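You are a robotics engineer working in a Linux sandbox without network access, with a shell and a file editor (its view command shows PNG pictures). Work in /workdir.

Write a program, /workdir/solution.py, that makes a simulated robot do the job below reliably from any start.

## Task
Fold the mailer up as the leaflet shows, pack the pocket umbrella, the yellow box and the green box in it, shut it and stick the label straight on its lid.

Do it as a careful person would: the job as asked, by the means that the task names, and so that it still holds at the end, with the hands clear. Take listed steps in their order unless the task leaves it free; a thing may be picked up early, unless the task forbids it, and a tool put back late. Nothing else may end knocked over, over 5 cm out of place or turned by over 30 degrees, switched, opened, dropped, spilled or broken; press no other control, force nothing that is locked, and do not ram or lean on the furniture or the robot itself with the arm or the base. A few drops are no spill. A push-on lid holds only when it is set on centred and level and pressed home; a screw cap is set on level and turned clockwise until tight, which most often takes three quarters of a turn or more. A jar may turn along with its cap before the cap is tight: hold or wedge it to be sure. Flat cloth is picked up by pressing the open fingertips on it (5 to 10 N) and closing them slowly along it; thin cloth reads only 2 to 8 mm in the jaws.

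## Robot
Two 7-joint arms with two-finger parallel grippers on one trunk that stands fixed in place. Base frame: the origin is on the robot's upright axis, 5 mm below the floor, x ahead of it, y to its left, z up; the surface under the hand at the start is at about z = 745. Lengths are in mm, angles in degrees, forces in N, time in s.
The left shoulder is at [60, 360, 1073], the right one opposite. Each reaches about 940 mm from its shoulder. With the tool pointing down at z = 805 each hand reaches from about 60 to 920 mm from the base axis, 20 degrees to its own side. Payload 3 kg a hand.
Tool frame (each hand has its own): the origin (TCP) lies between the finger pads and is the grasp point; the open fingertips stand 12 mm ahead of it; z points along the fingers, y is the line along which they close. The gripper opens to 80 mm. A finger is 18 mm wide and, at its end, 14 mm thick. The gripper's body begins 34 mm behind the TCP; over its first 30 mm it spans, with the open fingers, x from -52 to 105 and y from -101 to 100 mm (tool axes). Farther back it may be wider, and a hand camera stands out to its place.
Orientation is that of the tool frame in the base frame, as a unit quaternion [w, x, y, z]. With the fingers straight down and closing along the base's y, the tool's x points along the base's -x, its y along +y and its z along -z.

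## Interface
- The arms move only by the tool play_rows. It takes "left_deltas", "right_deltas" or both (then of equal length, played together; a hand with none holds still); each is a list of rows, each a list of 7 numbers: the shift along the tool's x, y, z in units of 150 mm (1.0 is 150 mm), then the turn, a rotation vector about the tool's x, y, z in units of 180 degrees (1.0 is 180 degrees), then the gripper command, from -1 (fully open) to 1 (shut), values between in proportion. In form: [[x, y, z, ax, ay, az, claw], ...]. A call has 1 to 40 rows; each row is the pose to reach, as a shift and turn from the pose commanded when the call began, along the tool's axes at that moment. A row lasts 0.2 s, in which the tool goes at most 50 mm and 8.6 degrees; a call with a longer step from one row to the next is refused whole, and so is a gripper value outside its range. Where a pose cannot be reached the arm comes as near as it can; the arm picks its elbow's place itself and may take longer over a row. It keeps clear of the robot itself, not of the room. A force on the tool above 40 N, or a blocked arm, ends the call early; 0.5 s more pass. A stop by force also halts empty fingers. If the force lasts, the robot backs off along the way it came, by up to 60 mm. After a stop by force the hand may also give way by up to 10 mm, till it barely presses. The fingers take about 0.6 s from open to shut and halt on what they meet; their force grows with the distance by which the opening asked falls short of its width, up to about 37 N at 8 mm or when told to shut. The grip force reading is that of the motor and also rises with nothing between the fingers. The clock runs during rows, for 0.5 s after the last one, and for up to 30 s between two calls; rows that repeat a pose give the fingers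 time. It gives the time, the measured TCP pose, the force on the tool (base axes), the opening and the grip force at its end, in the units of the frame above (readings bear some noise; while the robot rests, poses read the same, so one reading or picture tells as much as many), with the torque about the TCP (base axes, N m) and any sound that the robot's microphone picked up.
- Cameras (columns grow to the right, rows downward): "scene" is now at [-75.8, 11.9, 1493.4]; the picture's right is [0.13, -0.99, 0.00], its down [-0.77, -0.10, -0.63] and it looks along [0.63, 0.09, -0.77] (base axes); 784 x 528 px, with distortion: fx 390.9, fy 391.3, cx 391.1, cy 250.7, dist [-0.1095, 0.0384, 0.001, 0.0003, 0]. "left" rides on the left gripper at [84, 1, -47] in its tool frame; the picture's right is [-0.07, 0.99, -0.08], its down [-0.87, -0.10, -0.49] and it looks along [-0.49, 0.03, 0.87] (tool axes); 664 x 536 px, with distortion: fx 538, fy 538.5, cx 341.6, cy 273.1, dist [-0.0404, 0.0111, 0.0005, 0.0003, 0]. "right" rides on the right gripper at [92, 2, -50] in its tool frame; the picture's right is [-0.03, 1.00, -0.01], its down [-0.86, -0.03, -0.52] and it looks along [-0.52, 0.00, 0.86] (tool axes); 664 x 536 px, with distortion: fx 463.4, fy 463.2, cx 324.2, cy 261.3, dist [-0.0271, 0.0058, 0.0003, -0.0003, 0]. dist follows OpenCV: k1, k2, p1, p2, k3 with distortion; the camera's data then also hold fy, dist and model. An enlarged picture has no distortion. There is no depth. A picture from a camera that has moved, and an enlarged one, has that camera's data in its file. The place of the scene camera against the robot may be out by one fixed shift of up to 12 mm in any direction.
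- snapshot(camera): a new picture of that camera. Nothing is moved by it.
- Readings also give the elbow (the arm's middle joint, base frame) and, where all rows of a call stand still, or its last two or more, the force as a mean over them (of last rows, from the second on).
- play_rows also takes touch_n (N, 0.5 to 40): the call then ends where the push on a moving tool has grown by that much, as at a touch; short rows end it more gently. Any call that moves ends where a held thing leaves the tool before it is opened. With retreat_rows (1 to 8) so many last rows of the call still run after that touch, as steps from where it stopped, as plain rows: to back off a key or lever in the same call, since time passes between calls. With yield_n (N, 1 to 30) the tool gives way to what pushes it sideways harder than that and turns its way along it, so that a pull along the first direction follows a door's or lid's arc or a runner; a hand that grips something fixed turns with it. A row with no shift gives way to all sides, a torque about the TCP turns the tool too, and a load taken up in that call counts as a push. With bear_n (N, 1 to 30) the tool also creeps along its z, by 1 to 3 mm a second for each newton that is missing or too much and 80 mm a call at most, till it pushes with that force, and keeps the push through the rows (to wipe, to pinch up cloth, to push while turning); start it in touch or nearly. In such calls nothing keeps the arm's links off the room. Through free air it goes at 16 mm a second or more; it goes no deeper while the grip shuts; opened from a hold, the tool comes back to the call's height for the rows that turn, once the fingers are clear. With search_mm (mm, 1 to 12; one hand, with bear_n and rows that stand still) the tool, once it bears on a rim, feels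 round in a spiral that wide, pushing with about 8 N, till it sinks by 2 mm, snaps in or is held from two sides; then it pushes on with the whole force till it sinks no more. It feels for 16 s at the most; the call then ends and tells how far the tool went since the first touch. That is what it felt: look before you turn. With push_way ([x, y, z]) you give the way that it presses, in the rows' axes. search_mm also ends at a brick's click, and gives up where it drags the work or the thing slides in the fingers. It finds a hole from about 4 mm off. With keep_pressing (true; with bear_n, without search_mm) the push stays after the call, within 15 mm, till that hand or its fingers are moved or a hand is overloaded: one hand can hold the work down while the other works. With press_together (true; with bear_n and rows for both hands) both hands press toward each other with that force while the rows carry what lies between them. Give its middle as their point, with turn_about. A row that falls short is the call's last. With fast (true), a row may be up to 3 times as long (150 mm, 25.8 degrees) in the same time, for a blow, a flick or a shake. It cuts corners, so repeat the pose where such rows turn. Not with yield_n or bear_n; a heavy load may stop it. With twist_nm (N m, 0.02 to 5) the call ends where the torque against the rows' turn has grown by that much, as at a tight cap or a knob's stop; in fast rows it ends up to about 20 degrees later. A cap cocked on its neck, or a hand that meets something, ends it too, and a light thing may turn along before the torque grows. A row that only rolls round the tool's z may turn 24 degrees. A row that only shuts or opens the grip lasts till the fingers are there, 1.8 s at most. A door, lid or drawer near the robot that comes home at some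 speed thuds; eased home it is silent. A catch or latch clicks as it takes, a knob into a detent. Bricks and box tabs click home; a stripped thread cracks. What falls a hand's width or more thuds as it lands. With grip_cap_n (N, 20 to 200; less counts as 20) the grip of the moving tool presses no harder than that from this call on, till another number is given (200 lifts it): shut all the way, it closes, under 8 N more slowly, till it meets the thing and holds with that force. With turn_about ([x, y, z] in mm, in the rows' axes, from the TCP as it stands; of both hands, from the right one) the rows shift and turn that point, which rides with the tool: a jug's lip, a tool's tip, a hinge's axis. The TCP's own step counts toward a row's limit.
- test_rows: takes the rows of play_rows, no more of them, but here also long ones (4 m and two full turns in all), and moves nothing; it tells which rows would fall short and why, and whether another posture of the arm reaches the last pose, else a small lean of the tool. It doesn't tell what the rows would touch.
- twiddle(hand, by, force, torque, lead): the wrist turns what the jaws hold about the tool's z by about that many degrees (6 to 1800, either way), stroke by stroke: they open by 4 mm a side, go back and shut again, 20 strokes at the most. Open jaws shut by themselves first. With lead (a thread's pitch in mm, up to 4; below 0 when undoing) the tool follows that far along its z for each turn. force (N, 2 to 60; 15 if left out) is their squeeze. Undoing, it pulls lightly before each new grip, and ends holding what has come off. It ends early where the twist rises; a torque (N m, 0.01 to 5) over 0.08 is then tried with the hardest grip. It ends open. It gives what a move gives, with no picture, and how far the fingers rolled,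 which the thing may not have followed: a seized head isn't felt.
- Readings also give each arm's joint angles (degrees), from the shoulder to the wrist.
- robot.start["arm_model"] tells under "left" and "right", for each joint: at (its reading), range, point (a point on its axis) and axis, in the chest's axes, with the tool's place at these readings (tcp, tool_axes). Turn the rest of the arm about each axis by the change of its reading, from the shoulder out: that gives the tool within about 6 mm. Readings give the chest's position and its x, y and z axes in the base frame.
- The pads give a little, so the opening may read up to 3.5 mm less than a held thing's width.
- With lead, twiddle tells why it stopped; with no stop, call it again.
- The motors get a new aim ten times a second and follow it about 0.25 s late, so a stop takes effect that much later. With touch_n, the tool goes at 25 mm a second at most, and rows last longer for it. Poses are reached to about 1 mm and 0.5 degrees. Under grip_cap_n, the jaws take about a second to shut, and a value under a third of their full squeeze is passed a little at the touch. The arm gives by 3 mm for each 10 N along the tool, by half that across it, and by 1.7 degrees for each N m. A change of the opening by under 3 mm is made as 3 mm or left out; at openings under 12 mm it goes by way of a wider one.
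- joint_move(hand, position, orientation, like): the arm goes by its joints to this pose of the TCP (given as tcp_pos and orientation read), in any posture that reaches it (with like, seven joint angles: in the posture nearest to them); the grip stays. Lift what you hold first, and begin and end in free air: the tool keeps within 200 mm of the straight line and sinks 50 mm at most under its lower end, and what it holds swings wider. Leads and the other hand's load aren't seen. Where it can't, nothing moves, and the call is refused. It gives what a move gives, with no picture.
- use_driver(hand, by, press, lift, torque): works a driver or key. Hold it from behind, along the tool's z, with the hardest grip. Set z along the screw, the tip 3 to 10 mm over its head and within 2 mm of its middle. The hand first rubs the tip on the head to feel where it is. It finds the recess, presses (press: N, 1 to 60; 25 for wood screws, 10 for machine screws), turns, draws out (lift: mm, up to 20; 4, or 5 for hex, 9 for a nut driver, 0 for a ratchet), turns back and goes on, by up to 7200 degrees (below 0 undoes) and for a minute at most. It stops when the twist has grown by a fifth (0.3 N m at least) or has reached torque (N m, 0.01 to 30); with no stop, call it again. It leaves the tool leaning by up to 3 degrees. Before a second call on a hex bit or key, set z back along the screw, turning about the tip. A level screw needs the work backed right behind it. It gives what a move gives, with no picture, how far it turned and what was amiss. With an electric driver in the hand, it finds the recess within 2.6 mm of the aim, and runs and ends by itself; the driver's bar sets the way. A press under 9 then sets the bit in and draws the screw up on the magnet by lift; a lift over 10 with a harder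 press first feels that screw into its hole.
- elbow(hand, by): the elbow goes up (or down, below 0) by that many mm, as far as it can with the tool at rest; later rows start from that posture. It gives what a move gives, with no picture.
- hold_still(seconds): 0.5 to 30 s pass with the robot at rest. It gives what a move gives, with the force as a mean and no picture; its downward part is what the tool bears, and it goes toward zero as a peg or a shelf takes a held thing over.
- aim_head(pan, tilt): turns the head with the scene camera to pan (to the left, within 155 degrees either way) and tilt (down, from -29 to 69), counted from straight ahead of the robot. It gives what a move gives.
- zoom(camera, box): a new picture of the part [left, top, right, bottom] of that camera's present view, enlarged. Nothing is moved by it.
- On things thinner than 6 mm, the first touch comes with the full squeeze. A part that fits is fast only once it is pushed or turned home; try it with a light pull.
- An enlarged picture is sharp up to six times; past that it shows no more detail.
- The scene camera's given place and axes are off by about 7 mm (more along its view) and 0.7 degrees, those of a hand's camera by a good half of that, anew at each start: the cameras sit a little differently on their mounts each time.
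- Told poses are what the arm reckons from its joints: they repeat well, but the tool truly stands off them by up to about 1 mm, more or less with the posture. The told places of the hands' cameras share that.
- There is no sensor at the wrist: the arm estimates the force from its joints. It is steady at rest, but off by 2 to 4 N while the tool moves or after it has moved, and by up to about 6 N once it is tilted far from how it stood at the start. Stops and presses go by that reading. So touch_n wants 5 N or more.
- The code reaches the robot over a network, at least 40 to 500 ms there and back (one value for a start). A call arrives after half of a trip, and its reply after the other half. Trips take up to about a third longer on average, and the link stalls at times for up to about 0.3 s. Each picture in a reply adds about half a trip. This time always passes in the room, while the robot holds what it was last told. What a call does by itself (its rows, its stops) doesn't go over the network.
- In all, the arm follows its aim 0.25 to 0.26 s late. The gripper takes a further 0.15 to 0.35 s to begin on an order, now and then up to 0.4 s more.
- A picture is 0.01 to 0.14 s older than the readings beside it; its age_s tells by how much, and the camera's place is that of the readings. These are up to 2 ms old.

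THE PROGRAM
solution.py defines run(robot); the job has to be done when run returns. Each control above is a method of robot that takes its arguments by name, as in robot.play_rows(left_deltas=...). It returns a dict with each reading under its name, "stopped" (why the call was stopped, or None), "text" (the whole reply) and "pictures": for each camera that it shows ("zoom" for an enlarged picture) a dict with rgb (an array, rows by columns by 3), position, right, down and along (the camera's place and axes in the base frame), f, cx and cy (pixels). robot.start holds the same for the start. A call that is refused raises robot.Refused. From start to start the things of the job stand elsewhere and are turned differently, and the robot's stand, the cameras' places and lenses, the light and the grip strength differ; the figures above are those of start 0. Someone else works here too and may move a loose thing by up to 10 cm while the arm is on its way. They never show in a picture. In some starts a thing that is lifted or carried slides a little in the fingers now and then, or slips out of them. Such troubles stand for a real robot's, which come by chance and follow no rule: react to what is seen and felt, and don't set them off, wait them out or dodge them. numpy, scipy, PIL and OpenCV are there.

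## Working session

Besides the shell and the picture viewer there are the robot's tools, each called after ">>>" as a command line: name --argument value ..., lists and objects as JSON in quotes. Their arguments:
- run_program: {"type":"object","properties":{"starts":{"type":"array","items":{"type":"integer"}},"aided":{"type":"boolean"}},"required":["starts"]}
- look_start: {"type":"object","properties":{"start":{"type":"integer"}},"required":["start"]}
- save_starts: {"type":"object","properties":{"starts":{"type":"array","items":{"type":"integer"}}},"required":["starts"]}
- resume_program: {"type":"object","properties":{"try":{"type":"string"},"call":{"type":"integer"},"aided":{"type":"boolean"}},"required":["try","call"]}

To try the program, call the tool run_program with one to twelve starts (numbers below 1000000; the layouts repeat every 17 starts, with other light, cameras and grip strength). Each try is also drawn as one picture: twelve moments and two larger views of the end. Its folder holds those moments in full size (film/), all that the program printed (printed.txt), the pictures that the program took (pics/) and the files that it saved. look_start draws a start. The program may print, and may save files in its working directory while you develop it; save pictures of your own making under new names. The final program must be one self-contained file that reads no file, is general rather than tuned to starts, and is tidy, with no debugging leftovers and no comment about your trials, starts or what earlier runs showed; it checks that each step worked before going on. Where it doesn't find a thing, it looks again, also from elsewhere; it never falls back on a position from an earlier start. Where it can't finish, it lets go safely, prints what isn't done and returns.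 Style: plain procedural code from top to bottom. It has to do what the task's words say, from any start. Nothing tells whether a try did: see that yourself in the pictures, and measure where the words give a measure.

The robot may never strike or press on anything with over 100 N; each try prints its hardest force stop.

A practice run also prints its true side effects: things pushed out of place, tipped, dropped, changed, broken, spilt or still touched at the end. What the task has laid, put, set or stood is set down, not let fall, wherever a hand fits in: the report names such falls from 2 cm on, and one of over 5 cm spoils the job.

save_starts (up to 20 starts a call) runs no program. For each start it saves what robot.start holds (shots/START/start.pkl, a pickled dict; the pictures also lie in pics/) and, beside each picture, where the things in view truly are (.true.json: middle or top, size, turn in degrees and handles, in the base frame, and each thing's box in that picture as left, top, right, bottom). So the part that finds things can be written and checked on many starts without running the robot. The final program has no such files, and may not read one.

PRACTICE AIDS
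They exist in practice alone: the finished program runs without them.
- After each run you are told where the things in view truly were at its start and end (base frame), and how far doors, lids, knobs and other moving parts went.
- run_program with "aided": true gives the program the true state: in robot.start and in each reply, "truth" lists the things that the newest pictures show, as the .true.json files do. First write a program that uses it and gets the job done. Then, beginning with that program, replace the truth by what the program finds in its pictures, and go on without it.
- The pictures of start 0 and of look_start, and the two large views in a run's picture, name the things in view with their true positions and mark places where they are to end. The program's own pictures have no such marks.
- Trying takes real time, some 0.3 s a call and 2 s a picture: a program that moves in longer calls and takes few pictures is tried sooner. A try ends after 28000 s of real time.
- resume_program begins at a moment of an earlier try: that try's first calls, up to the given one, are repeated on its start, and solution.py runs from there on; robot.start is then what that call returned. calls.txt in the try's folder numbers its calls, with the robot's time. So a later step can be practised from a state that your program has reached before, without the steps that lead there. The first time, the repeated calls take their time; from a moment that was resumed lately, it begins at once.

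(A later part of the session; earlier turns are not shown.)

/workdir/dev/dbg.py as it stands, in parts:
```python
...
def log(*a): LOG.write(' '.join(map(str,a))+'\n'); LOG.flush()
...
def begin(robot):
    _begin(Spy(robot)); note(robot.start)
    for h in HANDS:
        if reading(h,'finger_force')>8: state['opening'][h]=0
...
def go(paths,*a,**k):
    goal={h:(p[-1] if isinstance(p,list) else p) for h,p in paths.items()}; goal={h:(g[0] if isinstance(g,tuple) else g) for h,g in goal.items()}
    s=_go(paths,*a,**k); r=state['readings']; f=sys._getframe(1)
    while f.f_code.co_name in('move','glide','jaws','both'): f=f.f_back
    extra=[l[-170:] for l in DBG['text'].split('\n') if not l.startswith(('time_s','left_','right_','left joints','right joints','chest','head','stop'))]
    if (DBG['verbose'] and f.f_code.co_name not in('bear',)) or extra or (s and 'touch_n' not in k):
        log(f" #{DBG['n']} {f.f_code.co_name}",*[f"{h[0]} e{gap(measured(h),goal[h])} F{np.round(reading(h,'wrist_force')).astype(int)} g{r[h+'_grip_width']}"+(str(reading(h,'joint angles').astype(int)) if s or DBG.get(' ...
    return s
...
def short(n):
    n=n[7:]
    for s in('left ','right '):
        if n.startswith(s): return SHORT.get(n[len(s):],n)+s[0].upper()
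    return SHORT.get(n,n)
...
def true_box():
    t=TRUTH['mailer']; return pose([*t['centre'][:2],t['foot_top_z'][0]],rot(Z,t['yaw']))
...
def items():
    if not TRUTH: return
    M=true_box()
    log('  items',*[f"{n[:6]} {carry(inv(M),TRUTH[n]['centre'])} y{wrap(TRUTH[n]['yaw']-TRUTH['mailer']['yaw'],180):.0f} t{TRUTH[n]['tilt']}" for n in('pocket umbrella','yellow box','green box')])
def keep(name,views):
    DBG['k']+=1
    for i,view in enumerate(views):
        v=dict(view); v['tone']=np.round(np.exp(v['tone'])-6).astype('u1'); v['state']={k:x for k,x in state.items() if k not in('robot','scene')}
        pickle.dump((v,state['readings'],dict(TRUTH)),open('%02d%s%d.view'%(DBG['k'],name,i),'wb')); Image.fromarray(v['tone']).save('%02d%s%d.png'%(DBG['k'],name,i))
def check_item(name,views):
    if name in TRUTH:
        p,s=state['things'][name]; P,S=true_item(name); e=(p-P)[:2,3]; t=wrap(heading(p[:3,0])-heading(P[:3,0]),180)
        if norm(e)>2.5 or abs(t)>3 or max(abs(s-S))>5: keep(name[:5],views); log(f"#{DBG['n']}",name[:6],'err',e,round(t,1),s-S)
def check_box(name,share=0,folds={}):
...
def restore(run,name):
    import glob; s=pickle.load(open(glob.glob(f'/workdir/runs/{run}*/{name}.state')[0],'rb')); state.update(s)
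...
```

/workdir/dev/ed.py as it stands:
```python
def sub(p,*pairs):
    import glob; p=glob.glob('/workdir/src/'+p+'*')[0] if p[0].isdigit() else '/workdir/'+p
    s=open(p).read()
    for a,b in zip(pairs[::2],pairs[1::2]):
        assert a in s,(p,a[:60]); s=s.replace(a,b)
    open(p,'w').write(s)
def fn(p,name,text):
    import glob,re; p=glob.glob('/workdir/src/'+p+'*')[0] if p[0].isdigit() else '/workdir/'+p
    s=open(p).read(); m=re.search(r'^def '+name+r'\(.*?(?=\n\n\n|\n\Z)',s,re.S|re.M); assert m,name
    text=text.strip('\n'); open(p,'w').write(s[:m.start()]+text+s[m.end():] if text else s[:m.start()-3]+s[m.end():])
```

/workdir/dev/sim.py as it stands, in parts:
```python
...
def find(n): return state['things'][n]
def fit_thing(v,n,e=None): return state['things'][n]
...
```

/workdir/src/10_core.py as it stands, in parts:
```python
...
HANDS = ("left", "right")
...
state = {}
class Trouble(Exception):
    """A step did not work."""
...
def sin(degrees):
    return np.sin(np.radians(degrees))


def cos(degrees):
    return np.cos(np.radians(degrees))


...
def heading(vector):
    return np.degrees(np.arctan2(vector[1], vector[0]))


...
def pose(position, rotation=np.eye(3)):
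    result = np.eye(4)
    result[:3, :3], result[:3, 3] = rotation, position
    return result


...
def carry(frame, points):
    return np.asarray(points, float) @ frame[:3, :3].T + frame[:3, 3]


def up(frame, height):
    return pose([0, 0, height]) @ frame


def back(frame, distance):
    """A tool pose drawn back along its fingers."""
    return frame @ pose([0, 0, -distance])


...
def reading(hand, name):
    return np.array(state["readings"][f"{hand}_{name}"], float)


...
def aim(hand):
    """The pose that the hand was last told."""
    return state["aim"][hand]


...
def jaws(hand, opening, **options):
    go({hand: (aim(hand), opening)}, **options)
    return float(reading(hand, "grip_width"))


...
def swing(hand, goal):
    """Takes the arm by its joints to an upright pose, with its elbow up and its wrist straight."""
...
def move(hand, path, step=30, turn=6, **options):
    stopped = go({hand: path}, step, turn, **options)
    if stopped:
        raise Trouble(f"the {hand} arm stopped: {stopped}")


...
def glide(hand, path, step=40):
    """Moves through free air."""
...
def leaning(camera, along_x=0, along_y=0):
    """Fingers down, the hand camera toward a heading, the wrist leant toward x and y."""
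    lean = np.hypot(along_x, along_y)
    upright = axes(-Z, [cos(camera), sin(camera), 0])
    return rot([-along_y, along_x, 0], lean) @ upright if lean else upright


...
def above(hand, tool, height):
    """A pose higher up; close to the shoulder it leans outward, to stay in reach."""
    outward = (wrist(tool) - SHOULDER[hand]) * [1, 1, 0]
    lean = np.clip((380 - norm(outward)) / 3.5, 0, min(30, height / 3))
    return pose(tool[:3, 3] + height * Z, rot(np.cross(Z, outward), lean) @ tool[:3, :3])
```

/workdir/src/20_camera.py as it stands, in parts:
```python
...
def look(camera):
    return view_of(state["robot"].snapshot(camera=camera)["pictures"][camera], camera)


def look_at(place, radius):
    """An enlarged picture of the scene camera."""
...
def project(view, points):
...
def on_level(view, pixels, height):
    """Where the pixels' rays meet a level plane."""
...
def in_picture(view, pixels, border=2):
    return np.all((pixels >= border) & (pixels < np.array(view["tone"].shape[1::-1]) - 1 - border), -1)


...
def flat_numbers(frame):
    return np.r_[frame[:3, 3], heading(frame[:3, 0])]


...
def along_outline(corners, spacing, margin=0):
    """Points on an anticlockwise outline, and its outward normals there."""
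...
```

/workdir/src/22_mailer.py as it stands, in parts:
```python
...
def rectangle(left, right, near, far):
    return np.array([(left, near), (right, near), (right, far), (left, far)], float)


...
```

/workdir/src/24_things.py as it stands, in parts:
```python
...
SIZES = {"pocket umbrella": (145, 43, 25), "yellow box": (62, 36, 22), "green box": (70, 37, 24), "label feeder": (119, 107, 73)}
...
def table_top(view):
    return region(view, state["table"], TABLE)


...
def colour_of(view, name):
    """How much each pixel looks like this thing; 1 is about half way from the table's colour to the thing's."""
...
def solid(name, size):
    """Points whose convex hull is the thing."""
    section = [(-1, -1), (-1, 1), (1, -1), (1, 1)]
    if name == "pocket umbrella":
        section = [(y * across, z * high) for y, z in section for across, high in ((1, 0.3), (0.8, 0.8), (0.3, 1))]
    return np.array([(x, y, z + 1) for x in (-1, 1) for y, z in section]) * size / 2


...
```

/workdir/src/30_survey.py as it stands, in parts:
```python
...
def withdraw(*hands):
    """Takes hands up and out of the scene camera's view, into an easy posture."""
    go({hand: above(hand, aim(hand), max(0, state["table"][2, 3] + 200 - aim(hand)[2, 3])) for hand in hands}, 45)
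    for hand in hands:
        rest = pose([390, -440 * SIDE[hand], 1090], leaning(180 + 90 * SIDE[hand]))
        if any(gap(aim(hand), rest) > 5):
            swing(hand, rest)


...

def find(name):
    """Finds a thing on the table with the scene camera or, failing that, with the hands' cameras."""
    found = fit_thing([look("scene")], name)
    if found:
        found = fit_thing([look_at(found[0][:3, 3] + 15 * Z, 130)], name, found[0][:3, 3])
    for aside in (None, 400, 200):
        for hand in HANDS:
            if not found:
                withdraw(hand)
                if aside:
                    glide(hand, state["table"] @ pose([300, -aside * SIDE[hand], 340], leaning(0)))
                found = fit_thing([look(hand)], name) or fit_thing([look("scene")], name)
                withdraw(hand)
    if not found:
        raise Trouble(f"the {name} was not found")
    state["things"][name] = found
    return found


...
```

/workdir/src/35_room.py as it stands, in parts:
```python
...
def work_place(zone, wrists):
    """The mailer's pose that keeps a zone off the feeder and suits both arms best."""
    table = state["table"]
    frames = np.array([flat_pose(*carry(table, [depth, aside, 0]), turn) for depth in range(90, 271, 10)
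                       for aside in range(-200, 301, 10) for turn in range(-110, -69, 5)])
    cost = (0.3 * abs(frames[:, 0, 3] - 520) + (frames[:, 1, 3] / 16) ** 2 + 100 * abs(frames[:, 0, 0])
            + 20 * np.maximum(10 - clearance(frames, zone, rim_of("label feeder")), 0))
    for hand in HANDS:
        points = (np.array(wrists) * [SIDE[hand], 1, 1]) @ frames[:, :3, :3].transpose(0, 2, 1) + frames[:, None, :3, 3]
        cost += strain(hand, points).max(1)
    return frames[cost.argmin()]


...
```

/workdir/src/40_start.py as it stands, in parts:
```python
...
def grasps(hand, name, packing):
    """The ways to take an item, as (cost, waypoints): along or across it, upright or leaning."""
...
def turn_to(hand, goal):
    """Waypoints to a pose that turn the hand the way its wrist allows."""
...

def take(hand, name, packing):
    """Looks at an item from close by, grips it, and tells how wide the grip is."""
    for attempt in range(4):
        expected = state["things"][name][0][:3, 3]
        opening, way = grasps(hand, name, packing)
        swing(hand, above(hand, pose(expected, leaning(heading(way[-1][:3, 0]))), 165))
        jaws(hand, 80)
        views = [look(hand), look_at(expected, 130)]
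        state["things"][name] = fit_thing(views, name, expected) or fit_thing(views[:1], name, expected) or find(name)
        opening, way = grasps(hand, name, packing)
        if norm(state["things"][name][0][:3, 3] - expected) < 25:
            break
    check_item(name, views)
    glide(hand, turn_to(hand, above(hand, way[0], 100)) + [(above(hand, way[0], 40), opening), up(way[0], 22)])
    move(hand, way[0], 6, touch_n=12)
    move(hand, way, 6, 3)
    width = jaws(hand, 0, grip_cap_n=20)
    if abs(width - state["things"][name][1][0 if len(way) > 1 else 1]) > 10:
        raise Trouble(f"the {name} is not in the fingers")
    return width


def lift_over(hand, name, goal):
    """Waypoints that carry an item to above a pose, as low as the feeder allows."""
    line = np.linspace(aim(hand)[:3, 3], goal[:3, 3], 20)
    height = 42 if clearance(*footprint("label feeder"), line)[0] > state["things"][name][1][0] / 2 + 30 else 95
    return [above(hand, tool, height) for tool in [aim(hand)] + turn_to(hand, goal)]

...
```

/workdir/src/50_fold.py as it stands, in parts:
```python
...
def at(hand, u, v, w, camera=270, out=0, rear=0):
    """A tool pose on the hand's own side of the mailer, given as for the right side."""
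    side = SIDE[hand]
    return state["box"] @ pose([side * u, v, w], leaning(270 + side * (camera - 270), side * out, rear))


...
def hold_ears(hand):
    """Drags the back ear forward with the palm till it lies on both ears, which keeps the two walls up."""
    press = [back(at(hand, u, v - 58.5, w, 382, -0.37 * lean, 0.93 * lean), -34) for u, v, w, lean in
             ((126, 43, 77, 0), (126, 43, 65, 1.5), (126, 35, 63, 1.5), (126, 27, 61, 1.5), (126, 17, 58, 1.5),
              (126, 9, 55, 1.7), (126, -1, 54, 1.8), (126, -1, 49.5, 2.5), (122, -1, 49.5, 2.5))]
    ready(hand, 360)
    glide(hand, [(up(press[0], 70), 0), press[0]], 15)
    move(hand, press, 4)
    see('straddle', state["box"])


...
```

```bash
cd /workdir; cat >> dev/dbg.py <<'E'
def brief(name,cams=('scene',),want=None):
    T={}
    for cam in cams:
        for t in state['robot'].snapshot(camera=cam).get('truth') or []: T[t['name']]=t
    d={short(n):t['now'] for n,t in sorted(T.items()) if 'now' in t}
    if 'mailer lid' in T and 'b' not in d:
        p=carry(inv(true_box()),T['mailer lid']['centre']); d['b']=np.degrees(np.arctan2(p[2]-1.5,p[1]-61.6))-T['mailer lid']['now']/2
    log(f"#{DBG['n']}",name,' '.join(f"{k}={v:.1f}" for k,v in d.items() if (k in want.split() if want else abs(v)>1.5)),*[h[0]+str(np.round(reading(h,'wrist_force')@state['box'][:3,:3]).astype(int)) for h in HANDS],flat_numbers(inv(state['box'])@true_box())[[0,1,3]].round().astype(int))
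E
cat > dev/e31.py <<'E'
def run(robot):
    begin(robot); DBG.update(verbose=False); a=state['aim'],state['opening']; restore('090_start0','raise_walls'); state['aim'],state['opening']=a
    state['box']=state['places']['folding']; h='right'; W='b f beR feR'
    def P(u,v,w,lean,ob): return back(at(h,u,v-58.5,w,360+ob,-sin(ob)*lean,cos(ob)*lean),-34)
    brief('0',('scene','left'),W)
    for u0,u,ob in((124,124,16),(126,126,22)):
        K=[(43,77,0),(43,65,1.5),(35,63,1.5),(27,61,1.5),(17,58,1.5),(9,55,1.7),(-1,54,1.8),(-1,49.5,2.5)]
        press=[P(np.interp(i,[1,5],[u0,u]),*k,ob) for i,k in enumerate(K)]
        glide(h,[(up(press[0],70),0),press[0]],15)
        for i in (1,2,3,4,6,7):
            move(h,press[i-1:i+1],4); brief(f'{u},{ob} k{i}',('scene',),W)
        if ob==16:
            for du in(-3,0,3,6,0):
                move(h,P(u+du,*K[-1],ob),2); brief(f'du{du}',('scene',),W)
        move(h,press[::-1],6); brief('up',('scene',),W)
E
dev/mk e31
```

```text
(no output)
```

>>> resume_program --try "090_start0" --call 142 --aided true

```text
start 0: the program ran to its end; ended at 364 s after 43 calls; force stops 0; side effects: um box front is still touched; picture: runs/091_start0/film.png
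truly, at the start (base frame, mm): mailer middle [448.0, 7.0, 746.0], turned -98.0 degrees; pocket umbrella middle [624.0, 366.0, 758.0], turned 28.0 degrees; mailer inside top [452.0, 7.0, 748.0], turned -98.0 degrees; yellow box middle [503.0, -313.0, 757.0], turned -140.0 degrees; green box middle [476.0, 403.0, 757.0], turned 157.0 degrees; label middle [656.0, -280.0, 820.0], turned -130.0 degrees; mailer right back ear middle [520.0, -131.0, 746.0], turned to 0.0 degrees (shut 90.0, open 0.0); label feeder middle [685.0, -305.0, 782.0], turned -130.0 degrees; mailer right lid wing middle [612.0, -129.0, 746.0], turned to 0.0 degrees (shut 90.0, open 0.0); mailer right inner wall middle [422.0, -188.0, 746.0], turned to 0.0 degrees (shut 90.0, open 0.0); mailer right wall top middle [426.0, -156.0, 746.0], turned to 0.0 degrees (shut 90.0, open 0.0); mailer right outer wall middle [430.0, -124.0, 746.0], turned to 0.0 degrees (shut 90.0, open 0.0); mailer left inner wall middle [474.0, 202.0, 746.0], turned to 0.0 degrees (shut 90.0, open 0.0); mailer left wall top middle [469.0, 171.0, 746.0], turned to 0.0 degrees (shut 90.0, open 0.0); mailer left outer wall middle [465.0, 139.0, 746.0], turned to 0.0 degrees (shut 90.0, open 0.0); mailer back wall middle [538.0, -5.0, 746.0], turned to -0.0 degrees (shut 90.0, open 0.0)
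truly, at the end (base frame, mm): mailer middle [530.0, 67.0, 747.0], turned -90.0 degrees; pocket umbrella middle [643.0, 406.0, 758.0], turned 28.0 degrees; yellow box middle [499.0, -422.0, 757.0], turned -140.0 degrees; green box middle [496.0, 498.0, 757.0], turned 156.0 degrees; label middle [656.0, -280.0, 820.0], turned -130.0 degrees; mailer right front ear middle [495.0, -37.0, 775.0], turned to 82.1 degrees (shut 90.0, open 0.0); mailer left front ear middle [494.0, 171.0, 775.0], turned to 81.5 degrees (shut 90.0, open 0.0); mailer right outer wall middle [531.0, -66.0, 747.0], turned to 0.3 degrees (shut 90.0, open 0.0); mailer right wall top middle [531.0, -98.0, 747.0], turned to 1.1 degrees (shut 90.0, open 0.0); mailer front wall middle [468.0, 67.0, 775.0], turned to 87.7 degrees (shut 90.0, open 0.0); mailer right back ear middle [593.0, -42.0, 784.0], turned to 70.2 degrees (shut 90.0, open 0.0); mailer right inner wall middle [531.0, -130.0, 748.0], turned to 0.3 degrees (shut 90.0, open 0.0); mailer left outer wall middle [530.0, 196.0, 760.0], turned to 26.6 degrees (shut 90.0, open 0.0); mailer left inner wall middle [530.0, 253.0, 789.0], turned to 1.3 degrees (shut 90.0, open 0.0); mailer back wall middle [612.0, 67.0, 767.0], turned to 45.7 degrees (shut 90.0, open 0.0); mailer lid middle [675.0, 68.0, 831.0], turned to -0.4 degrees (shut 90.0, open 0.0)
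truly, parts that move: mailer right back ear turns from 90 (shut) to 0 (open) degrees: 0 at the start, 0 to 151.4 on the way, 70.2 at the end; mailer right lid wing turns from 90 (shut) to 0 (open) degrees: 0 at the start, 0 to 0.6 on the way, 0.6 at the end; mailer right inner wall turns from 90 (shut) to 0 (open) degrees: 0 at the start, 0 to 0.3 on the way, 0.3 at the end; mailer right wall top turns from 90 (shut) to 0 (open) degrees: 0 at the start, 0 to 4.1 on the way, 1.1 at the end; mailer right outer wall turns from 90 (shut) to 0 (open) degrees: 0 at the start, 0 to 2.4 on the way, 0.3 at the end; mailer left inner wall turns from 90 (shut) to 0 (open) degrees: 0 at the start, 0 to 6.3 on the way, 1.3 at the end; mailer left wall top turns from 90 (shut) to 0 (open) degrees: 0 at the start, 0 to 7.2 on the way, 1.2 at the end; mailer left outer wall turns from 90 (shut) to 0 (open) degrees: 0 at the start, 0 to 73.7 on the way, 26.6 at the end
```

```bash
cd /workdir; dev/lg
```

```text
/workdir/runs/091_start0
#3 0 b=40.6 f=87.7 beR=81.9 feR=82.0 l[ 0 -1  3] r[ 0  0 -1] [0 2 0]
#6 124,16 k1 b=40.1 f=87.5 beR=82.1 l[ 0 -1  4] r[ 2 -1 11] [0 1 0]
#8 124,16 k2 b=47.2 f=87.5 beR=82.2 l[ 0 -1  3] r[ 3 -1 11] [0 2 0]
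#10 124,16 k3 b=55.2 f=87.5 beR=82.2 l[0 0 2] r[ 2 -3 10] [0 2 0]
#12 124,16 k4 b=63.2 f=87.5 beR=82.4 l[1 0 2] r[ 2 -1 10] [0 2 0]
#14 124,16 k6 b=80.9 f=87.6 beR=82.4 l[ 0 -1  4] r[0 0 6] [0 2 0]
#16 124,16 k7 b=80.6 f=87.9 beR=82.6 l[1 0 2] r[ 3 -3 14] [0 2 0]
#18 du-3 b=80.4 f=87.8 beR=85.1 l[ 0 -1  2] r[ 4 -2 13] [0 1 0]
#20 du0 b=80.5 f=87.9 beR=84.9 l[1 0 1] r[-1 -2 13] [0 1 1]
#22 du3 b=81.1 f=88.2 beR=81.0 l[1 0 1] r[-2 -2 14] [0 1 1]
#24 du6 b=81.5 f=88.5 beR=77.2 l[1 0 4] r[-2 -3 13] [0 1 1]
#26 du0 b=80.6 f=88.1 beR=80.3 l[ 2 -1  3] r[ 4 -3 15] [0 1 1]
#28 up b=42.1 f=87.6 beR=81.3 l[ 0 -1  2] r[0 0 0] [0 2 0]
#31 126,22 k1 b=40.9 f=87.5 beR=81.5 l[ 0 -1  2] r[ 1 -2 11] [0 2 0]
#33 126,22 k2 b=48.5 f=87.5 beR=81.1 l[ 1 -1  2] r[ 2 -2 11] [0 2 0]
#35 126,22 k3 b=56.2 f=87.5 beR=81.3 l[1 0 1] r[ 2 -2 12] [0 2 0]
#37 126,22 k4 b=65.1 f=87.5 beR=81.2 l[ 0 -1  3] r[0 0 8] [0 2 0]
#39 126,22 k6 b=46.9 f=87.8 beR=75.9 l[ 0 -1  0] r[1 4 8] [0 1 0]
#41 126,22 k7 b=46.9 f=88.8 beR=75.9 l[ 1 -2  4] r[ 1  2 16] [0 0 0]
#43 up b=45.7 f=87.7 beR=70.2 feR=82.1 l[ 1 -1  2] r[0 0 0] [0 1 0]
```

```bash
cd /workdir; python3 - <<'E'
exec(open('/workdir/dev/ed.py').read())
sub('50','''at(hand, u, v - 58.5, w, 382, -0.37 * lean, 0.93 * lean), -34) for u, v, w, lean in
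             ((126, 43, 77, 0), (126, 43, 65, 1.5), (126, 35, 63, 1.5), (126, 27, 61, 1.5), (126, 17, 58, 1.5),
              (126, 9, 55, 1.7), (126, -1, 54, 1.8), (126, -1, 49.5, 2.5), (122, -1, 49.5, 2.5))]''','''at(hand, u, v, w, 375, -0.26 * lean, 0.97 * lean), -34) for u, v, w, lean in
             ((124, -15, 77, 0), (124, -15, 65, 1.5), (124, -31.5, 61, 1.5), (124, -41.5, 58, 1.5),
              (123, -49.5, 55, 1.7), (122, -59.5, 53, 1.8), (121, -60, 49.5, 2.5))]''')
E
dev/mk e28
```

```text
(no output)
```

>>> run_program --starts '[0,1]' --aided true

```text
start 0: the program ran to its end; ended at 108 s after 59 calls; force stops 0; side effects: um tips is still touched; picture: runs/092_start0/film.png
truly, at the start (base frame, mm): mailer middle [448.0, 7.0, 746.0], turned -98.0 degrees; pocket umbrella middle [624.0, 366.0, 758.0], turned 28.0 degrees; mailer inside top [452.0, 7.0, 748.0], turned -98.0 degrees; yellow box middle [503.0, -313.0, 757.0], turned -140.0 degrees; green box middle [476.0, 403.0, 757.0], turned 157.0 degrees; label middle [656.0, -280.0, 820.0], turned -130.0 degrees; mailer right back ear middle [520.0, -131.0, 746.0], turned to 0.0 degrees (shut 90.0, open 0.0); label feeder middle [685.0, -305.0, 782.0], turned -130.0 degrees; mailer right lid wing middle [612.0, -129.0, 746.0], turned to 0.0 degrees (shut 90.0, open 0.0); mailer right inner wall middle [422.0, -188.0, 746.0], turned to 0.0 degrees (shut 90.0, open 0.0); mailer right wall top middle [426.0, -156.0, 746.0], turned to 0.0 degrees (shut 90.0, open 0.0); mailer right outer wall middle [430.0, -124.0, 746.0], turned to 0.0 degrees (shut 90.0, open 0.0); mailer left inner wall middle [474.0, 202.0, 746.0], turned to 0.0 degrees (shut 90.0, open 0.0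); mailer left wall top middle [469.0, 171.0, 746.0], turned to 0.0 degrees (shut 90.0, open 0.0); mailer left outer wall middle [465.0, 139.0, 746.0], turned to 0.0 degrees (shut 90.0, open 0.0); mailer back wall middle [538.0, -5.0, 746.0], turned to -0.0 degrees (shut 90.0, open 0.0)
truly, at the end (base frame, mm): mailer middle [448.0, 7.0, 747.0], turned -98.0 degrees; pocket umbrella middle [624.0, 366.0, 758.0], turned 28.0 degrees; mailer inside top [452.0, 7.0, 748.0], turned -98.0 degrees; yellow box middle [538.0, -356.0, 757.0], turned -143.0 degrees; green box middle [495.0, 499.0, 757.0], turned 157.0 degrees; label middle [656.0, -280.0, 820.0], turned -130.0 degrees; mailer right inner wall middle [422.0, -188.0, 747.0], turned to -0.0 degrees (shut 90.0, open 0.0); mailer right wall top middle [426.0, -156.0, 747.0], turned to -0.0 degrees (shut 90.0, open 0.0); label feeder middle [685.0, -305.0, 782.0], turned -130.0 degrees; mailer right back ear middle [520.0, -130.0, 747.0], turned to 0.0 degrees (shut 90.0, open 0.0); mailer right outer wall middle [430.0, -124.0, 747.0], turned to 0.0 degrees (shut 90.0, open 0.0); mailer right lid wing middle [612.0, -129.0, 747.0], turned to 0.0 degrees (shut 90.0, open 0.0); mailer right front ear middle [343.0, -107.0, 747.0], turned to 0.0 degrees (shut 90.0, open 0.0); mailer back wall middle [538.0, -5.0, 747.0], turned to -0.0 degrees (shut 90.0, open 0.0); mailer lid middle [626.0, -16.0, 747.0], turned to 0.0 degrees (shut 90.0, open 0.0); mailer left inner wall middle [474.0, 202.0, 747.0], turned to -0.0 degrees (shut 90.0, open 0.0)
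truly, parts that move: mailer right back ear turns from 90 (shut) to 0 (open) degrees: 0 at the start, 0 to 0 on the way, 0 at the end; mailer right lid wing turns from 90 (shut) to 0 (open) degrees: 0 at the start, 0 to 0 on the way, 0 at the end; mailer right inner wall turns from 90 (shut) to 0 (open) degrees: 0 at the start, 0 to 0 on the way, -0 at the end; mailer right wall top turns from 90 (shut) to 0 (open) degrees: 0 at the start, 0 to 0 on the way, -0 at the end; mailer right outer wall turns from 90 (shut) to 0 (open) degrees: 0 at the start, 0 to 0 on the way, 0 at the end; mailer left inner wall turns from 90 (shut) to 0 (open) degrees: 0 at the start, 0 to 0 on the way, -0 at the end; mailer left wall top turns from 90 (shut) to 0 (open) degrees: 0 at the start, 0 to 0 on the way, -0 at the end; mailer left outer wall turns from 90 (shut) to 0 (open) degrees: 0 at the start, 0 to 0 on the way, 0 at the end

start 1: the program ran to its end; ended at 97 s after 49 calls; force stops 0; side effects: none; picture: runs/092_start1/film.png
truly, at the start (base frame, mm): mailer middle [443.0, -82.0, 743.0], turned -105.0 degrees; pocket umbrella middle [644.0, 210.0, 754.0], turned -65.0 degrees; mailer inside top [447.0, -83.0, 744.0], turned -105.0 degrees; yellow box middle [668.0, 362.0, 752.0], turned -12.0 degrees; green box middle [361.0, -380.0, 753.0], turned -114.0 degrees; label middle [652.0, -321.0, 816.0], turned -101.0 degrees; mailer right back ear middle [496.0, -228.0, 743.0], turned to 0.0 degrees (shut 90.0, open 0.0); mailer right lid wing middle [588.0, -239.0, 743.0], turned to 0.0 degrees (shut 90.0, open 0.0); mailer right inner wall middle [391.0, -271.0, 743.0], turned to 0.0 degrees (shut 90.0, open 0.0); label feeder middle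 [689.0, -328.0, 779.0], turned -101.0 degrees; mailer right wall top middle [400.0, -241.0, 743.0], turned to 0.0 degrees (shut 90.0, open 0.0); mailer right outer wall middle [408.0, -210.0, 743.0], turned to 0.0 degrees (shut 90.0, open 0.0); mailer left inner wall middle [495.0, 108.0, 743.0], turned to 0.0 degrees (shut 90.0, open 0.0); mailer left wall top middle [487.0, 77.0, 743.0], turned to 0.0 degrees (shut 90.0, open 0.0); mailer left outer wall middle [478.0, 46.0, 743.0], turned to 0.0 degrees (shut 90.0, open 0.0); mailer left back ear middle [563.0, 17.0, 743.0], turned to 0.0 degrees (shut 90.0, open 0.0)
truly, at the end (base frame, mm): mailer middle [444.0, -82.0, 743.0], turned -105.0 degrees; pocket umbrella middle [675.0, 131.0, 754.0], turned -65.0 degrees; mailer inside top [447.0, -83.0, 744.0], turned -105.0 degrees; yellow box middle [668.0, 362.0, 752.0], turned -12.0 degrees; green box middle [361.0, -380.0, 753.0], turned -114.0 degrees; label middle [652.0, -321.0, 816.0], turned -101.0 degrees; mailer left inner wall middle [496.0, 108.0, 743.0], turned to -0.0 degrees (shut 90.0, open 0.0); mailer left wall top middle [487.0, 77.0, 743.0], turned to -0.0 degrees (shut 90.0, open 0.0); mailer left back ear middle [563.0, 17.0, 743.0], turned to 0.0 degrees (shut 90.0, open 0.0); mailer left lid wing middle [648.0, -20.0, 743.0], turned to 0.0 degrees (shut 90.0, open 0.0); mailer left outer wall middle [479.0, 46.0, 743.0], turned to 0.0 degrees (shut 90.0, open 0.0); mailer left front ear middle [391.0, 64.0, 743.0], turned to 0.0 degrees (shut 90.0, open 0.0); mailer back wall middle [531.0, -106.0, 743.0], turned to -0.0 degrees (shut 90.0, open 0.0); mailer lid middle [617.0, -129.0, 743.0], turned to 0.0 degrees (shut 90.0, open 0.0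); mailer tuck flap middle [699.0, -152.0, 743.0], turned to -0.0 degrees (shut 90.0, open 0.0); mailer right inner wall middle [392.0, -272.0, 743.0], turned to -0.0 degrees (shut 90.0, open 0.0)
truly, parts that move: mailer right back ear turns from 90 (shut) to 0 (open) degrees: 0 at the start, 0 to 0 on the way, 0 at the end; mailer right lid wing turns from 90 (shut) to 0 (open) degrees: 0 at the start, 0 to 0 on the way, 0 at the end; mailer right inner wall turns from 90 (shut) to 0 (open) degrees: 0 at the start, 0 to 0 on the way, -0 at the end; mailer right wall top turns from 90 (shut) to 0 (open) degrees: 0 at the start, 0 to 0 on the way, -0 at the end; mailer right outer wall turns from 90 (shut) to 0 (open) degrees: 0 at the start, 0 to 0 on the way, 0 at the end; mailer left inner wall turns from 90 (shut) to 0 (open) degrees: 0 at the start, 0 to 0 on the way, -0 at the end; mailer left wall top turns from 90 (shut) to 0 (open) degrees: 0 at the start, 0 to 0 on the way, -0 at the end; mailer left outer wall turns from 90 (shut) to 0 (open) degrees: 0 at the start, 0 to 0 on the way, 0 at the end
```

```bash
cd /workdir; T=22 dev/lg
```

```text
/workdir/runs/092_start0
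#30 cal [449.   7. -98.] 0 err [0.  1.  0.6 0. ]
[39 survey] #43 green  err [ 3.9 -0.7] -0.9 [ 0.6 -0.2 -3.4]
EXC Trouble("the right arm stopped: stopped in row 4 (right hand): the force on the tool changed by as much as was asked; the commanded pose now lies on the row's line, as far along as the tool got") [('run', 1558), ('steps', 1547), ('clear_room', 905), ('park', 889), ('take', 872), ('move', 197)]
#59 pic 02exc  ('at', [0, -1, 0], 0)
/workdir/runs/092_start1
#30 cal [ 444.  -82. -105.] 0 err [-0.1  0.1  0.9 -0.5]
[39 survey] #43 pocket err [ 1.  -2.4] 0.1 [-2.3 -6.2 -0.4]
EXC Trouble('the pocket umbrella is not in the fingers') [('run', 1558), ('steps', 1547), ('clear_room', 905), ('park', 889), ('take', 876)]
#49 pic 02exc  ('at', [0, 0, 0], 0)
```

```bash
cd /workdir; cat src/20_camera.py src/24_things.py
```

```text
# ---------------------------------------------------------------- pictures

def view_of(picture, camera):
    """A picture with its camera's pose, corrected as far as the camera is calibrated."""
    told = pose(picture["position"], axes(picture["along"], np.array(picture["right"], float)))
    distortion = picture.get("dist")
    return {"camera": camera, "told": told, "pose": told @ state["mount"][camera],
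            "focal": np.array([picture["f"], picture.get("fy") or picture["f"]]),
            "centre": np.array([picture["cx"], picture["cy"]]),
            "distortion": np.zeros(5) if distortion is None else np.array(distortion, float),
            "tone": np.log(picture["rgb"].astype(np.float32) + 6)}


def look(camera):
    return view_of(state["robot"].snapshot(camera=camera)["pictures"][camera], camera)


def look_at(place, radius):
    """An enlarged picture of the scene camera."""
    whole = dict(state["scene"], pose=state["scene"]["told"] @ state["mount"]["scene"])
    size = np.array(whole["tone"].shape[1::-1])
    half = np.minimum(whole["focal"] * radius / carry(inv(whole["pose"]), place)[2] * [1.2, 1], size / 2 - 1)
    middle = np.clip(project(whole, place), half, size - 1 - half)
    box = [int(edge) for edge in np.r_[middle - half, middle + half]]
    return view_of(state["robot"].zoom(camera="scene", box=box)["pictures"]["zoom"], "scene")


def project(view, points):
    local = carry(inv(view["pose"]), points)
    x, y = np.moveaxis(np.clip(local[..., :2] / np.maximum(local[..., 2:], 1), -2, 2), -1, 0)
    k1, k2, p1, p2, k3 = view["distortion"]
    square = np.minimum(x * x + y * y, 2.5)
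    radial = 1 + square * (k1 + square * (k2 + square * k3))
    bent = [x * radial + 2 * p1 * x * y + p2 * (square + 2 * x * x), y * radial + 2 * p2 * x * y + p1 * (square + 2 * y * y)]
    return np.stack(bent, -1) * view["focal"] + view["centre"]


def on_level(view, pixels, height):
    """Where the pixels' rays meet a level plane."""
    flat = (np.reshape(pixels, (-1, 1, 2)) - view["centre"]) / view["focal"]
    flat = cv2.undistortPoints(flat, np.eye(3), view["distortion"])[:, 0]
    rays = np.c_[flat, np.ones(len(flat))] @ view["pose"][:3, :3].T
    eye = view["pose"][:3, 3]
    return eye + rays * (height - eye[2]) / np.minimum(rays[:, 2:], -0.01)


def in_picture(view, pixels, border=2):
    return np.all((pixels >= border) & (pixels < np.array(view["tone"].shape[1::-1]) - 1 - border), -1)


def sample(view, image, points):
    """The image's values at a grid of points in space, and whether the picture holds them."""
    pixels = project(view, points).astype(np.float32)
    return cv2.remap(image, pixels, None, cv2.INTER_LINEAR, borderMode=cv2.BORDER_REPLICATE), in_picture(view, pixels)


def blurred(image, width):
    return cv2.GaussianBlur(image, (0, 0), width)


def warmth(view):
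    """High on cardboard, low on the table, whatever the light."""
    return blurred(view["tone"] @ np.float32([0.7, 0.3, -1]), 0.8)


def brightness(view):
    return blurred(view["tone"].mean(2), 0.6)


def flat_pose(x, y, z, turn):
    return pose([x, y, z], rot(Z, turn))


def flat_numbers(frame):
    return np.r_[frame[:3, 3], heading(frame[:3, 0])]


def nudge(numbers):
    """A small motion: a shift and a rotation vector in degrees."""
    return pose(numbers[:3], Rotation.from_rotvec(np.radians(numbers[3:])).as_matrix())


def along_outline(corners, spacing, margin=0):
    """Points on an anticlockwise outline, and its outward normals there."""
    corners = np.c_[corners, np.zeros(len(corners))]
    points, normals = [], []
    for first, second in zip(corners, np.roll(corners, -1, 0)):
        length = norm(second - first)
        count = int(round((length - 2 * margin) / spacing))
        for index in range(count):
            points.append(first + unit(second - first) * (length / 2 + spacing * (index - (count - 1) / 2)))
            normals.append(np.cross(unit(second - first), Z))
    return np.array(points), np.array(normals)


def find_edges(view, image, points, normals, reach):
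    """Where the image falls most steeply along each normal: the pixels, and the size of each fall."""
    scale = np.median(norm(project(view, points + normals) - project(view, points), axis=1))
    count = int(2 * reach * scale) + 6
    offsets = np.arange(-count, count + 1) / (2 * scale)
    lines = points[:, None] + offsets[:, None] * normals[:, None]
    aside = np.cross(normals, unit(view["pose"][:3, 3] - points.mean(0)))[:, None] / scale
    values = np.mean([sample(view, image, lines + step * aside)[0] for step in (-2, -1, 0, 1, 2)], 0)
    falls = -gaussian_filter1d(values, 2, axis=1, order=1)[:, 4:-4] * 7
    rows, best = np.arange(len(points)), falls[:, 1:-1].argmax(1) + 1
    before, peak, after = (falls[rows, best + step] for step in (-1, 0, 1))
    shift = np.clip((after - before) / np.maximum(4 * peak - 2 * before - 2 * after, 1e-9), -1, 1)
    pixels = project(view, points + normals * (offsets[best + 4] + shift / (2 * scale))[:, None])
    return pixels, peak * (peak > np.maximum(before, after)) * in_picture(view, pixels, 4)


def misfit(view, points, normals, pixels):
    """How far the pixels lie beyond the points along their normals, in mm."""
    start = project(view, points)
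    outward = project(view, points + normals) - start
    return np.sum((pixels - start) * outward, 1) / np.maximum(np.sum(outward ** 2, 1), 1e-6)


# ---------------------------------------------------------------- seeing the table and what stands on it

ITEMS = ("pocket umbrella", "yellow box", "green box")
SIZES = {"pocket umbrella": (145, 43, 25), "yellow box": (62, 36, 22), "green box": (70, 37, 24), "label feeder": (119, 107, 73)}
LABEL = rectangle(-30, 30, -45, 45)
TABLE = rectangle(4, 590, -595, 595)


def find_table(view, near):
    """The table's frame: the middle of its front edge, x inward."""
    def falls(turn):
        image, seen = from_above(view, view["tone"][..., 2].copy(), flat_pose(*near, turn), xs, ys)
        return [np.clip(slope, -0.3, 0.3) * seen for slope in np.gradient(blurred(image, 0.7))]

    xs, ys = np.arange(-450, 300, 2.0), np.arange(-900, 900, 2.0)
    turn = max(np.arange(-20, 20, 0.5), key=lambda turn: falls(turn)[0][:, 200:700].sum(1).max())
    inward, leftward = falls(turn)
    front = inward[:, 200:700].sum(1).argmax()
    ends = np.mean(np.clip(blurred(leftward, 1.5), -0.03, 0.03)[front + 5:front + 220], 0)
    return flat_pose(*near, turn) @ pose([xs[front], ys[np.argmax(ends[:300] - ends[600:]) + 300], 0])


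def region(view, frame, outline):
    """The part of a picture that shows a level outline."""
    mask = np.zeros(view["tone"].shape[:2], np.uint8)
    return cv2.fillPoly(mask, [np.round(project(view, carry(frame, along_outline(outline, 10)[0]))).astype(np.int32)], 1) > 0


def table_top(view):
    return region(view, state["table"], TABLE)


def table_tint(view):
    """The colour that the bare table has in this camera."""
    tones = view["tone"][table_top(view)]
    tint = np.median(tones[tones[:, 2] > np.percentile(tones[:, 2], 40)], 0)
    return tint - tint.mean()


def colour_of(view, name):
    """How much each pixel looks like this thing; 1 is about half way from the table's colour to the thing's."""
    red, green, blue = np.moveaxis(blurred(view["tone"], 0.8) - state["tint"][view["camera"]], 2, 0)
    if name == "yellow box":
        return ((red + green) / 2 - blue) / 0.52
    if name == "green box":
        return (green - red) / 0.29 * (green > blue - 0.05)
    return (blue - red + 0.6 * (np.percentile(green[table_top(view)], 70) - green)) / 0.5


def blob_of(view, name, level, near):
    """The outline, in pixels, of the patch on the table that has this thing's colour and size, or None."""
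    top, size = table_top(view), SIZES[name]
    if not top.any():
        return None
    patch = cv2.morphologyEx(((colour_of(view, name) > level) & top).astype(np.uint8), cv2.MORPH_OPEN, np.ones((3, 3)))
    joined = cv2.morphologyEx(patch, cv2.MORPH_CLOSE, np.ones((5, 5)))
    blobs = []
    for contour in cv2.findContours(joined, cv2.RETR_EXTERNAL, cv2.CHAIN_APPROX_SIMPLE)[0]:
        hull = cv2.convexHull(contour)[:, 0]
        middle = on_level(view, hull.mean(0), state["table"][2, 3])[0]
        model = project(view, middle + solid(name, size)).astype(np.float32)
        ratio = (cv2.contourArea(hull) + 1) / (cv2.contourArea(cv2.convexHull(model)) + 1)
        if 0.5 < ratio < 1.8 and in_picture(view, hull).all() and (near is None or norm(middle - near) < 150):
            blobs.append((abs(np.log(ratio)), hull))
    return min(blobs, key=lambda blob: blob[0])[1] if blobs else None


def solid(name, size):
    """Points whose convex hull is the thing."""
    section = [(-1, -1), (-1, 1), (1, -1), (1, 1)]
    if name == "pocket umbrella":
        section = [(y * across, z * high) for y, z in section for across, high in ((1, 0.3), (0.8, 0.8), (0.3, 1))]
    return np.array([(x, y, z + 1) for x in (-1, 1) for y, z in section]) * size / 2


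def fit_solid(name, sights):
    """Fits a thing's place, turn and size to its outlines in some views."""
    size, height = np.array(SIZES[name]), state["table"][2, 3]
    ways = np.array([cos(np.arange(0, 360, 7.5)), sin(np.arange(0, 360, 7.5))])

    def errors(numbers):
        points = carry(flat_pose(*numbers[:2], height, numbers[2]), solid(name, numbers[3:]))
        return np.concatenate([((project(view, points) @ ways).max(0) - (hull @ ways).max(0) - 0.7)
                               * norm(points[0] - view["pose"][:3, 3]) / view["focal"][0] for view, hull in sights]
                              + [15 * (numbers[3:] / size - 1)])

    middle = on_level(sights[0][0], sights[0][1].mean(0), height + size[2] / 2)[0]
    return min((least_squares(errors, np.r_[middle[:2], turn, size], loss="soft_l1", max_nfev=20) for turn in range(0, 180, 45)),
               key=lambda fit: fit.cost)


def fit_thing(views, name, near=None):
    """A thing's pose on the table and its size, from the views that show it whole, or None."""
    found = []
    for level in (1, 0.8, 1.25):
        sights = [(view, hull) for view in views for hull in [blob_of(view, name, level, near)] if hull is not None]
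        if sights:
            fit = fit_solid(name, sights)
            found.append((max(np.std(fit.fun) / 3.5, *abs(fit.x[3:] / SIZES[name] - 1) / [0.25, 0.35, 0.45]), *fit.x))
            if min(found)[0] < 0.5:
                break
    state["debug"] = min(found) if found else None
    if not found or min(found)[0] > 1:
        return None
    _, x, y, turn, *size = min(found)
    return flat_pose(x, y, state["table"][2, 3], turn), np.array(size)


def fit_label(views, frame, freedom):
    """Fits the label's pose to its edges against what it lies on. Also gives the share of them that fit."""
    def errors(numbers):
        trial = frame @ flat_pose(*numbers * freedom)
        return np.concatenate([misfit(view, carry(trial, points), normals @ trial[:3, :3].T, pixels)[falls > 0.15]
                               for view, (pixels, falls) in zip(views, edges)])

    points, normals = along_outline(LABEL, 3, 2)
    images = [cv2.morphologyEx(blurred(view["tone"][..., 2], 0.6), cv2.MORPH_CLOSE, np.ones((7, 7))) for view in views]
    numbers = np.zeros(4)
    for reach in (12, 6, 3):
        trial = frame @ flat_pose(*numbers * freedom)
        edges = [find_edges(view, image, carry(trial, points), normals @ trial[:3, :3].T, reach) for view, image in zip(views, images)]
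        numbers = least_squares(lambda trial: np.r_[errors(trial), trial], numbers, loss="cauchy", f_scale=reach / 4).x
    return frame @ flat_pose(*numbers * freedom), np.sum(abs(errors(numbers)) < 1) / (len(points) * len(views))


def label_on_feeder(views, feeder):
    """The label's pose: its free end, toward -y, stands out over the feeder's front."""
    tops = [feeder[0] @ flat_pose(0, 0, SIZES["label feeder"][2] + 1.5, turn) for turn in range(0, 360, 90)]
    top = max(tops, key=lambda top: from_above(views[0], brightness(views[0]), top, np.arange(-20, 21), np.arange(-45, -10))[0].mean())
    return fit_label(views, top @ pose(-43 * Y), [10, 10, len(views) - 1, 5])
```

```bash
cd /workdir; python3 - <<'E'
exec(open('/workdir/dev/ed.py').read())
fn('24','blob_of','''def patches(view, name, level):
    """The convex outlines, in pixels, of the patches on the table that have this thing's colour."""
    top = table_top(view)
    if not top.any():
        return []
    coloured = cv2.morphologyEx(((colour_of(view, name) > level) & top).astype(np.uint8), cv2.MORPH_OPEN, np.ones((3, 3)))
    joined = cv2.morphologyEx(coloured, cv2.MORPH_CLOSE, np.ones((5, 5)))
    return [cv2.convexHull(contour)[:, 0] for contour in cv2.findContours(joined, cv2.RETR_EXTERNAL, cv2.CHAIN_APPROX_SIMPLE)[0]]


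def blob_of(view, name, level, near):
    """The patch that has this thing's size as well, or None."""
    blobs = []
    for hull in patches(view, name, level):
        middle = on_level(view, hull.mean(0), state["table"][2, 3])[0]
        model = project(view, middle + solid(name, SIZES[name])).astype(np.float32)
        ratio = (cv2.contourArea(hull) + 1) / (cv2.contourArea(cv2.convexHull(model)) + 1)
        if 0.5 < ratio < 1.8 and in_picture(view, hull).all() and (near is None or norm(middle - near) < 150):
            blobs.append((abs(np.log(ratio)), hull))
    return min(blobs, key=lambda blob: blob[0])[1] if blobs else None


def lies_there(view, name):
    """Whether a close picture, which may hold only part of an item, shows it where it is thought to lie."""
    place, (length, width, height) = state["things"][name]
    inset = along_outline(rectangle(8 - length / 2, length / 2 - 8, 9 - width / 2, width / 2 - 9), 4)[0] + height * Z
    pixels = project(view, carry(place, inset))
    pixels = pixels[in_picture(view, pixels, 6)].tolist()
    return any(sum(cv2.pointPolygonTest(hull, pixel, False) > 0 for pixel in pixels) >= 0.9 * len(pixels)
               for hull in patches(view, name, 0.8))
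''')
fn('40','take','''def take(hand, name, packing):
    """Looks at an item from close by, grips it, and tells how wide the grip is."""
    for attempt in range(6):
        expected = state["things"][name][0][:3, 3]
        opening, way = grasps(hand, name, packing)
        swing(hand, above(hand, pose(expected, leaning(heading(way[-1][:3, 0]))), 165))
        jaws(hand, 80)
        views = [look(hand), look_at(expected, 130)]
        place, size = state["things"][name] = fit_thing(views, name, expected) or fit_thing(views[:1], name, expected) or find(name, [hand])
        if norm(place[:3, 3] - expected) > 25:
            continue
        check_item(name, views)
        opening, way = grasps(hand, name, packing)
        glide(hand, turn_to(hand, above(hand, way[0], 100)) + [(above(hand, way[0], 55), opening)])
        view = look(hand)
        if lies_there(view, name):
            if not (go({hand: up(way[0], 25)}, 15) or go({hand: way[0]}, 6, touch_n=12) or go({hand: way}, 6, 3)):
                width = jaws(hand, 0, grip_cap_n=20)
                if abs(width - size[0 if len(way) > 1 else 1]) < 10:
                    return width
                jaws(hand, opening)
        else:
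            keep('moved', [view])
        log('again', name)
        glide(hand, [up(aim(hand), 30), above(hand, way[0], 150)])
    raise Trouble(f"the {name} could not be taken up")
''')
sub('30','def find(name):','def find(name, hands=HANDS):','''        for hand in HANDS:
            if not found:''','''        for hand in hands:
            if not found:''')
E
sed -i "s/if norm(e)>2.5 or abs(t)>3 or max(abs(s-S))>5: keep/if norm(e)>5 or abs(t)>4 or max(abs(s-S))>8: keep/" dev/dbg.py; dev/mk e28
```

```text
(no output)
```

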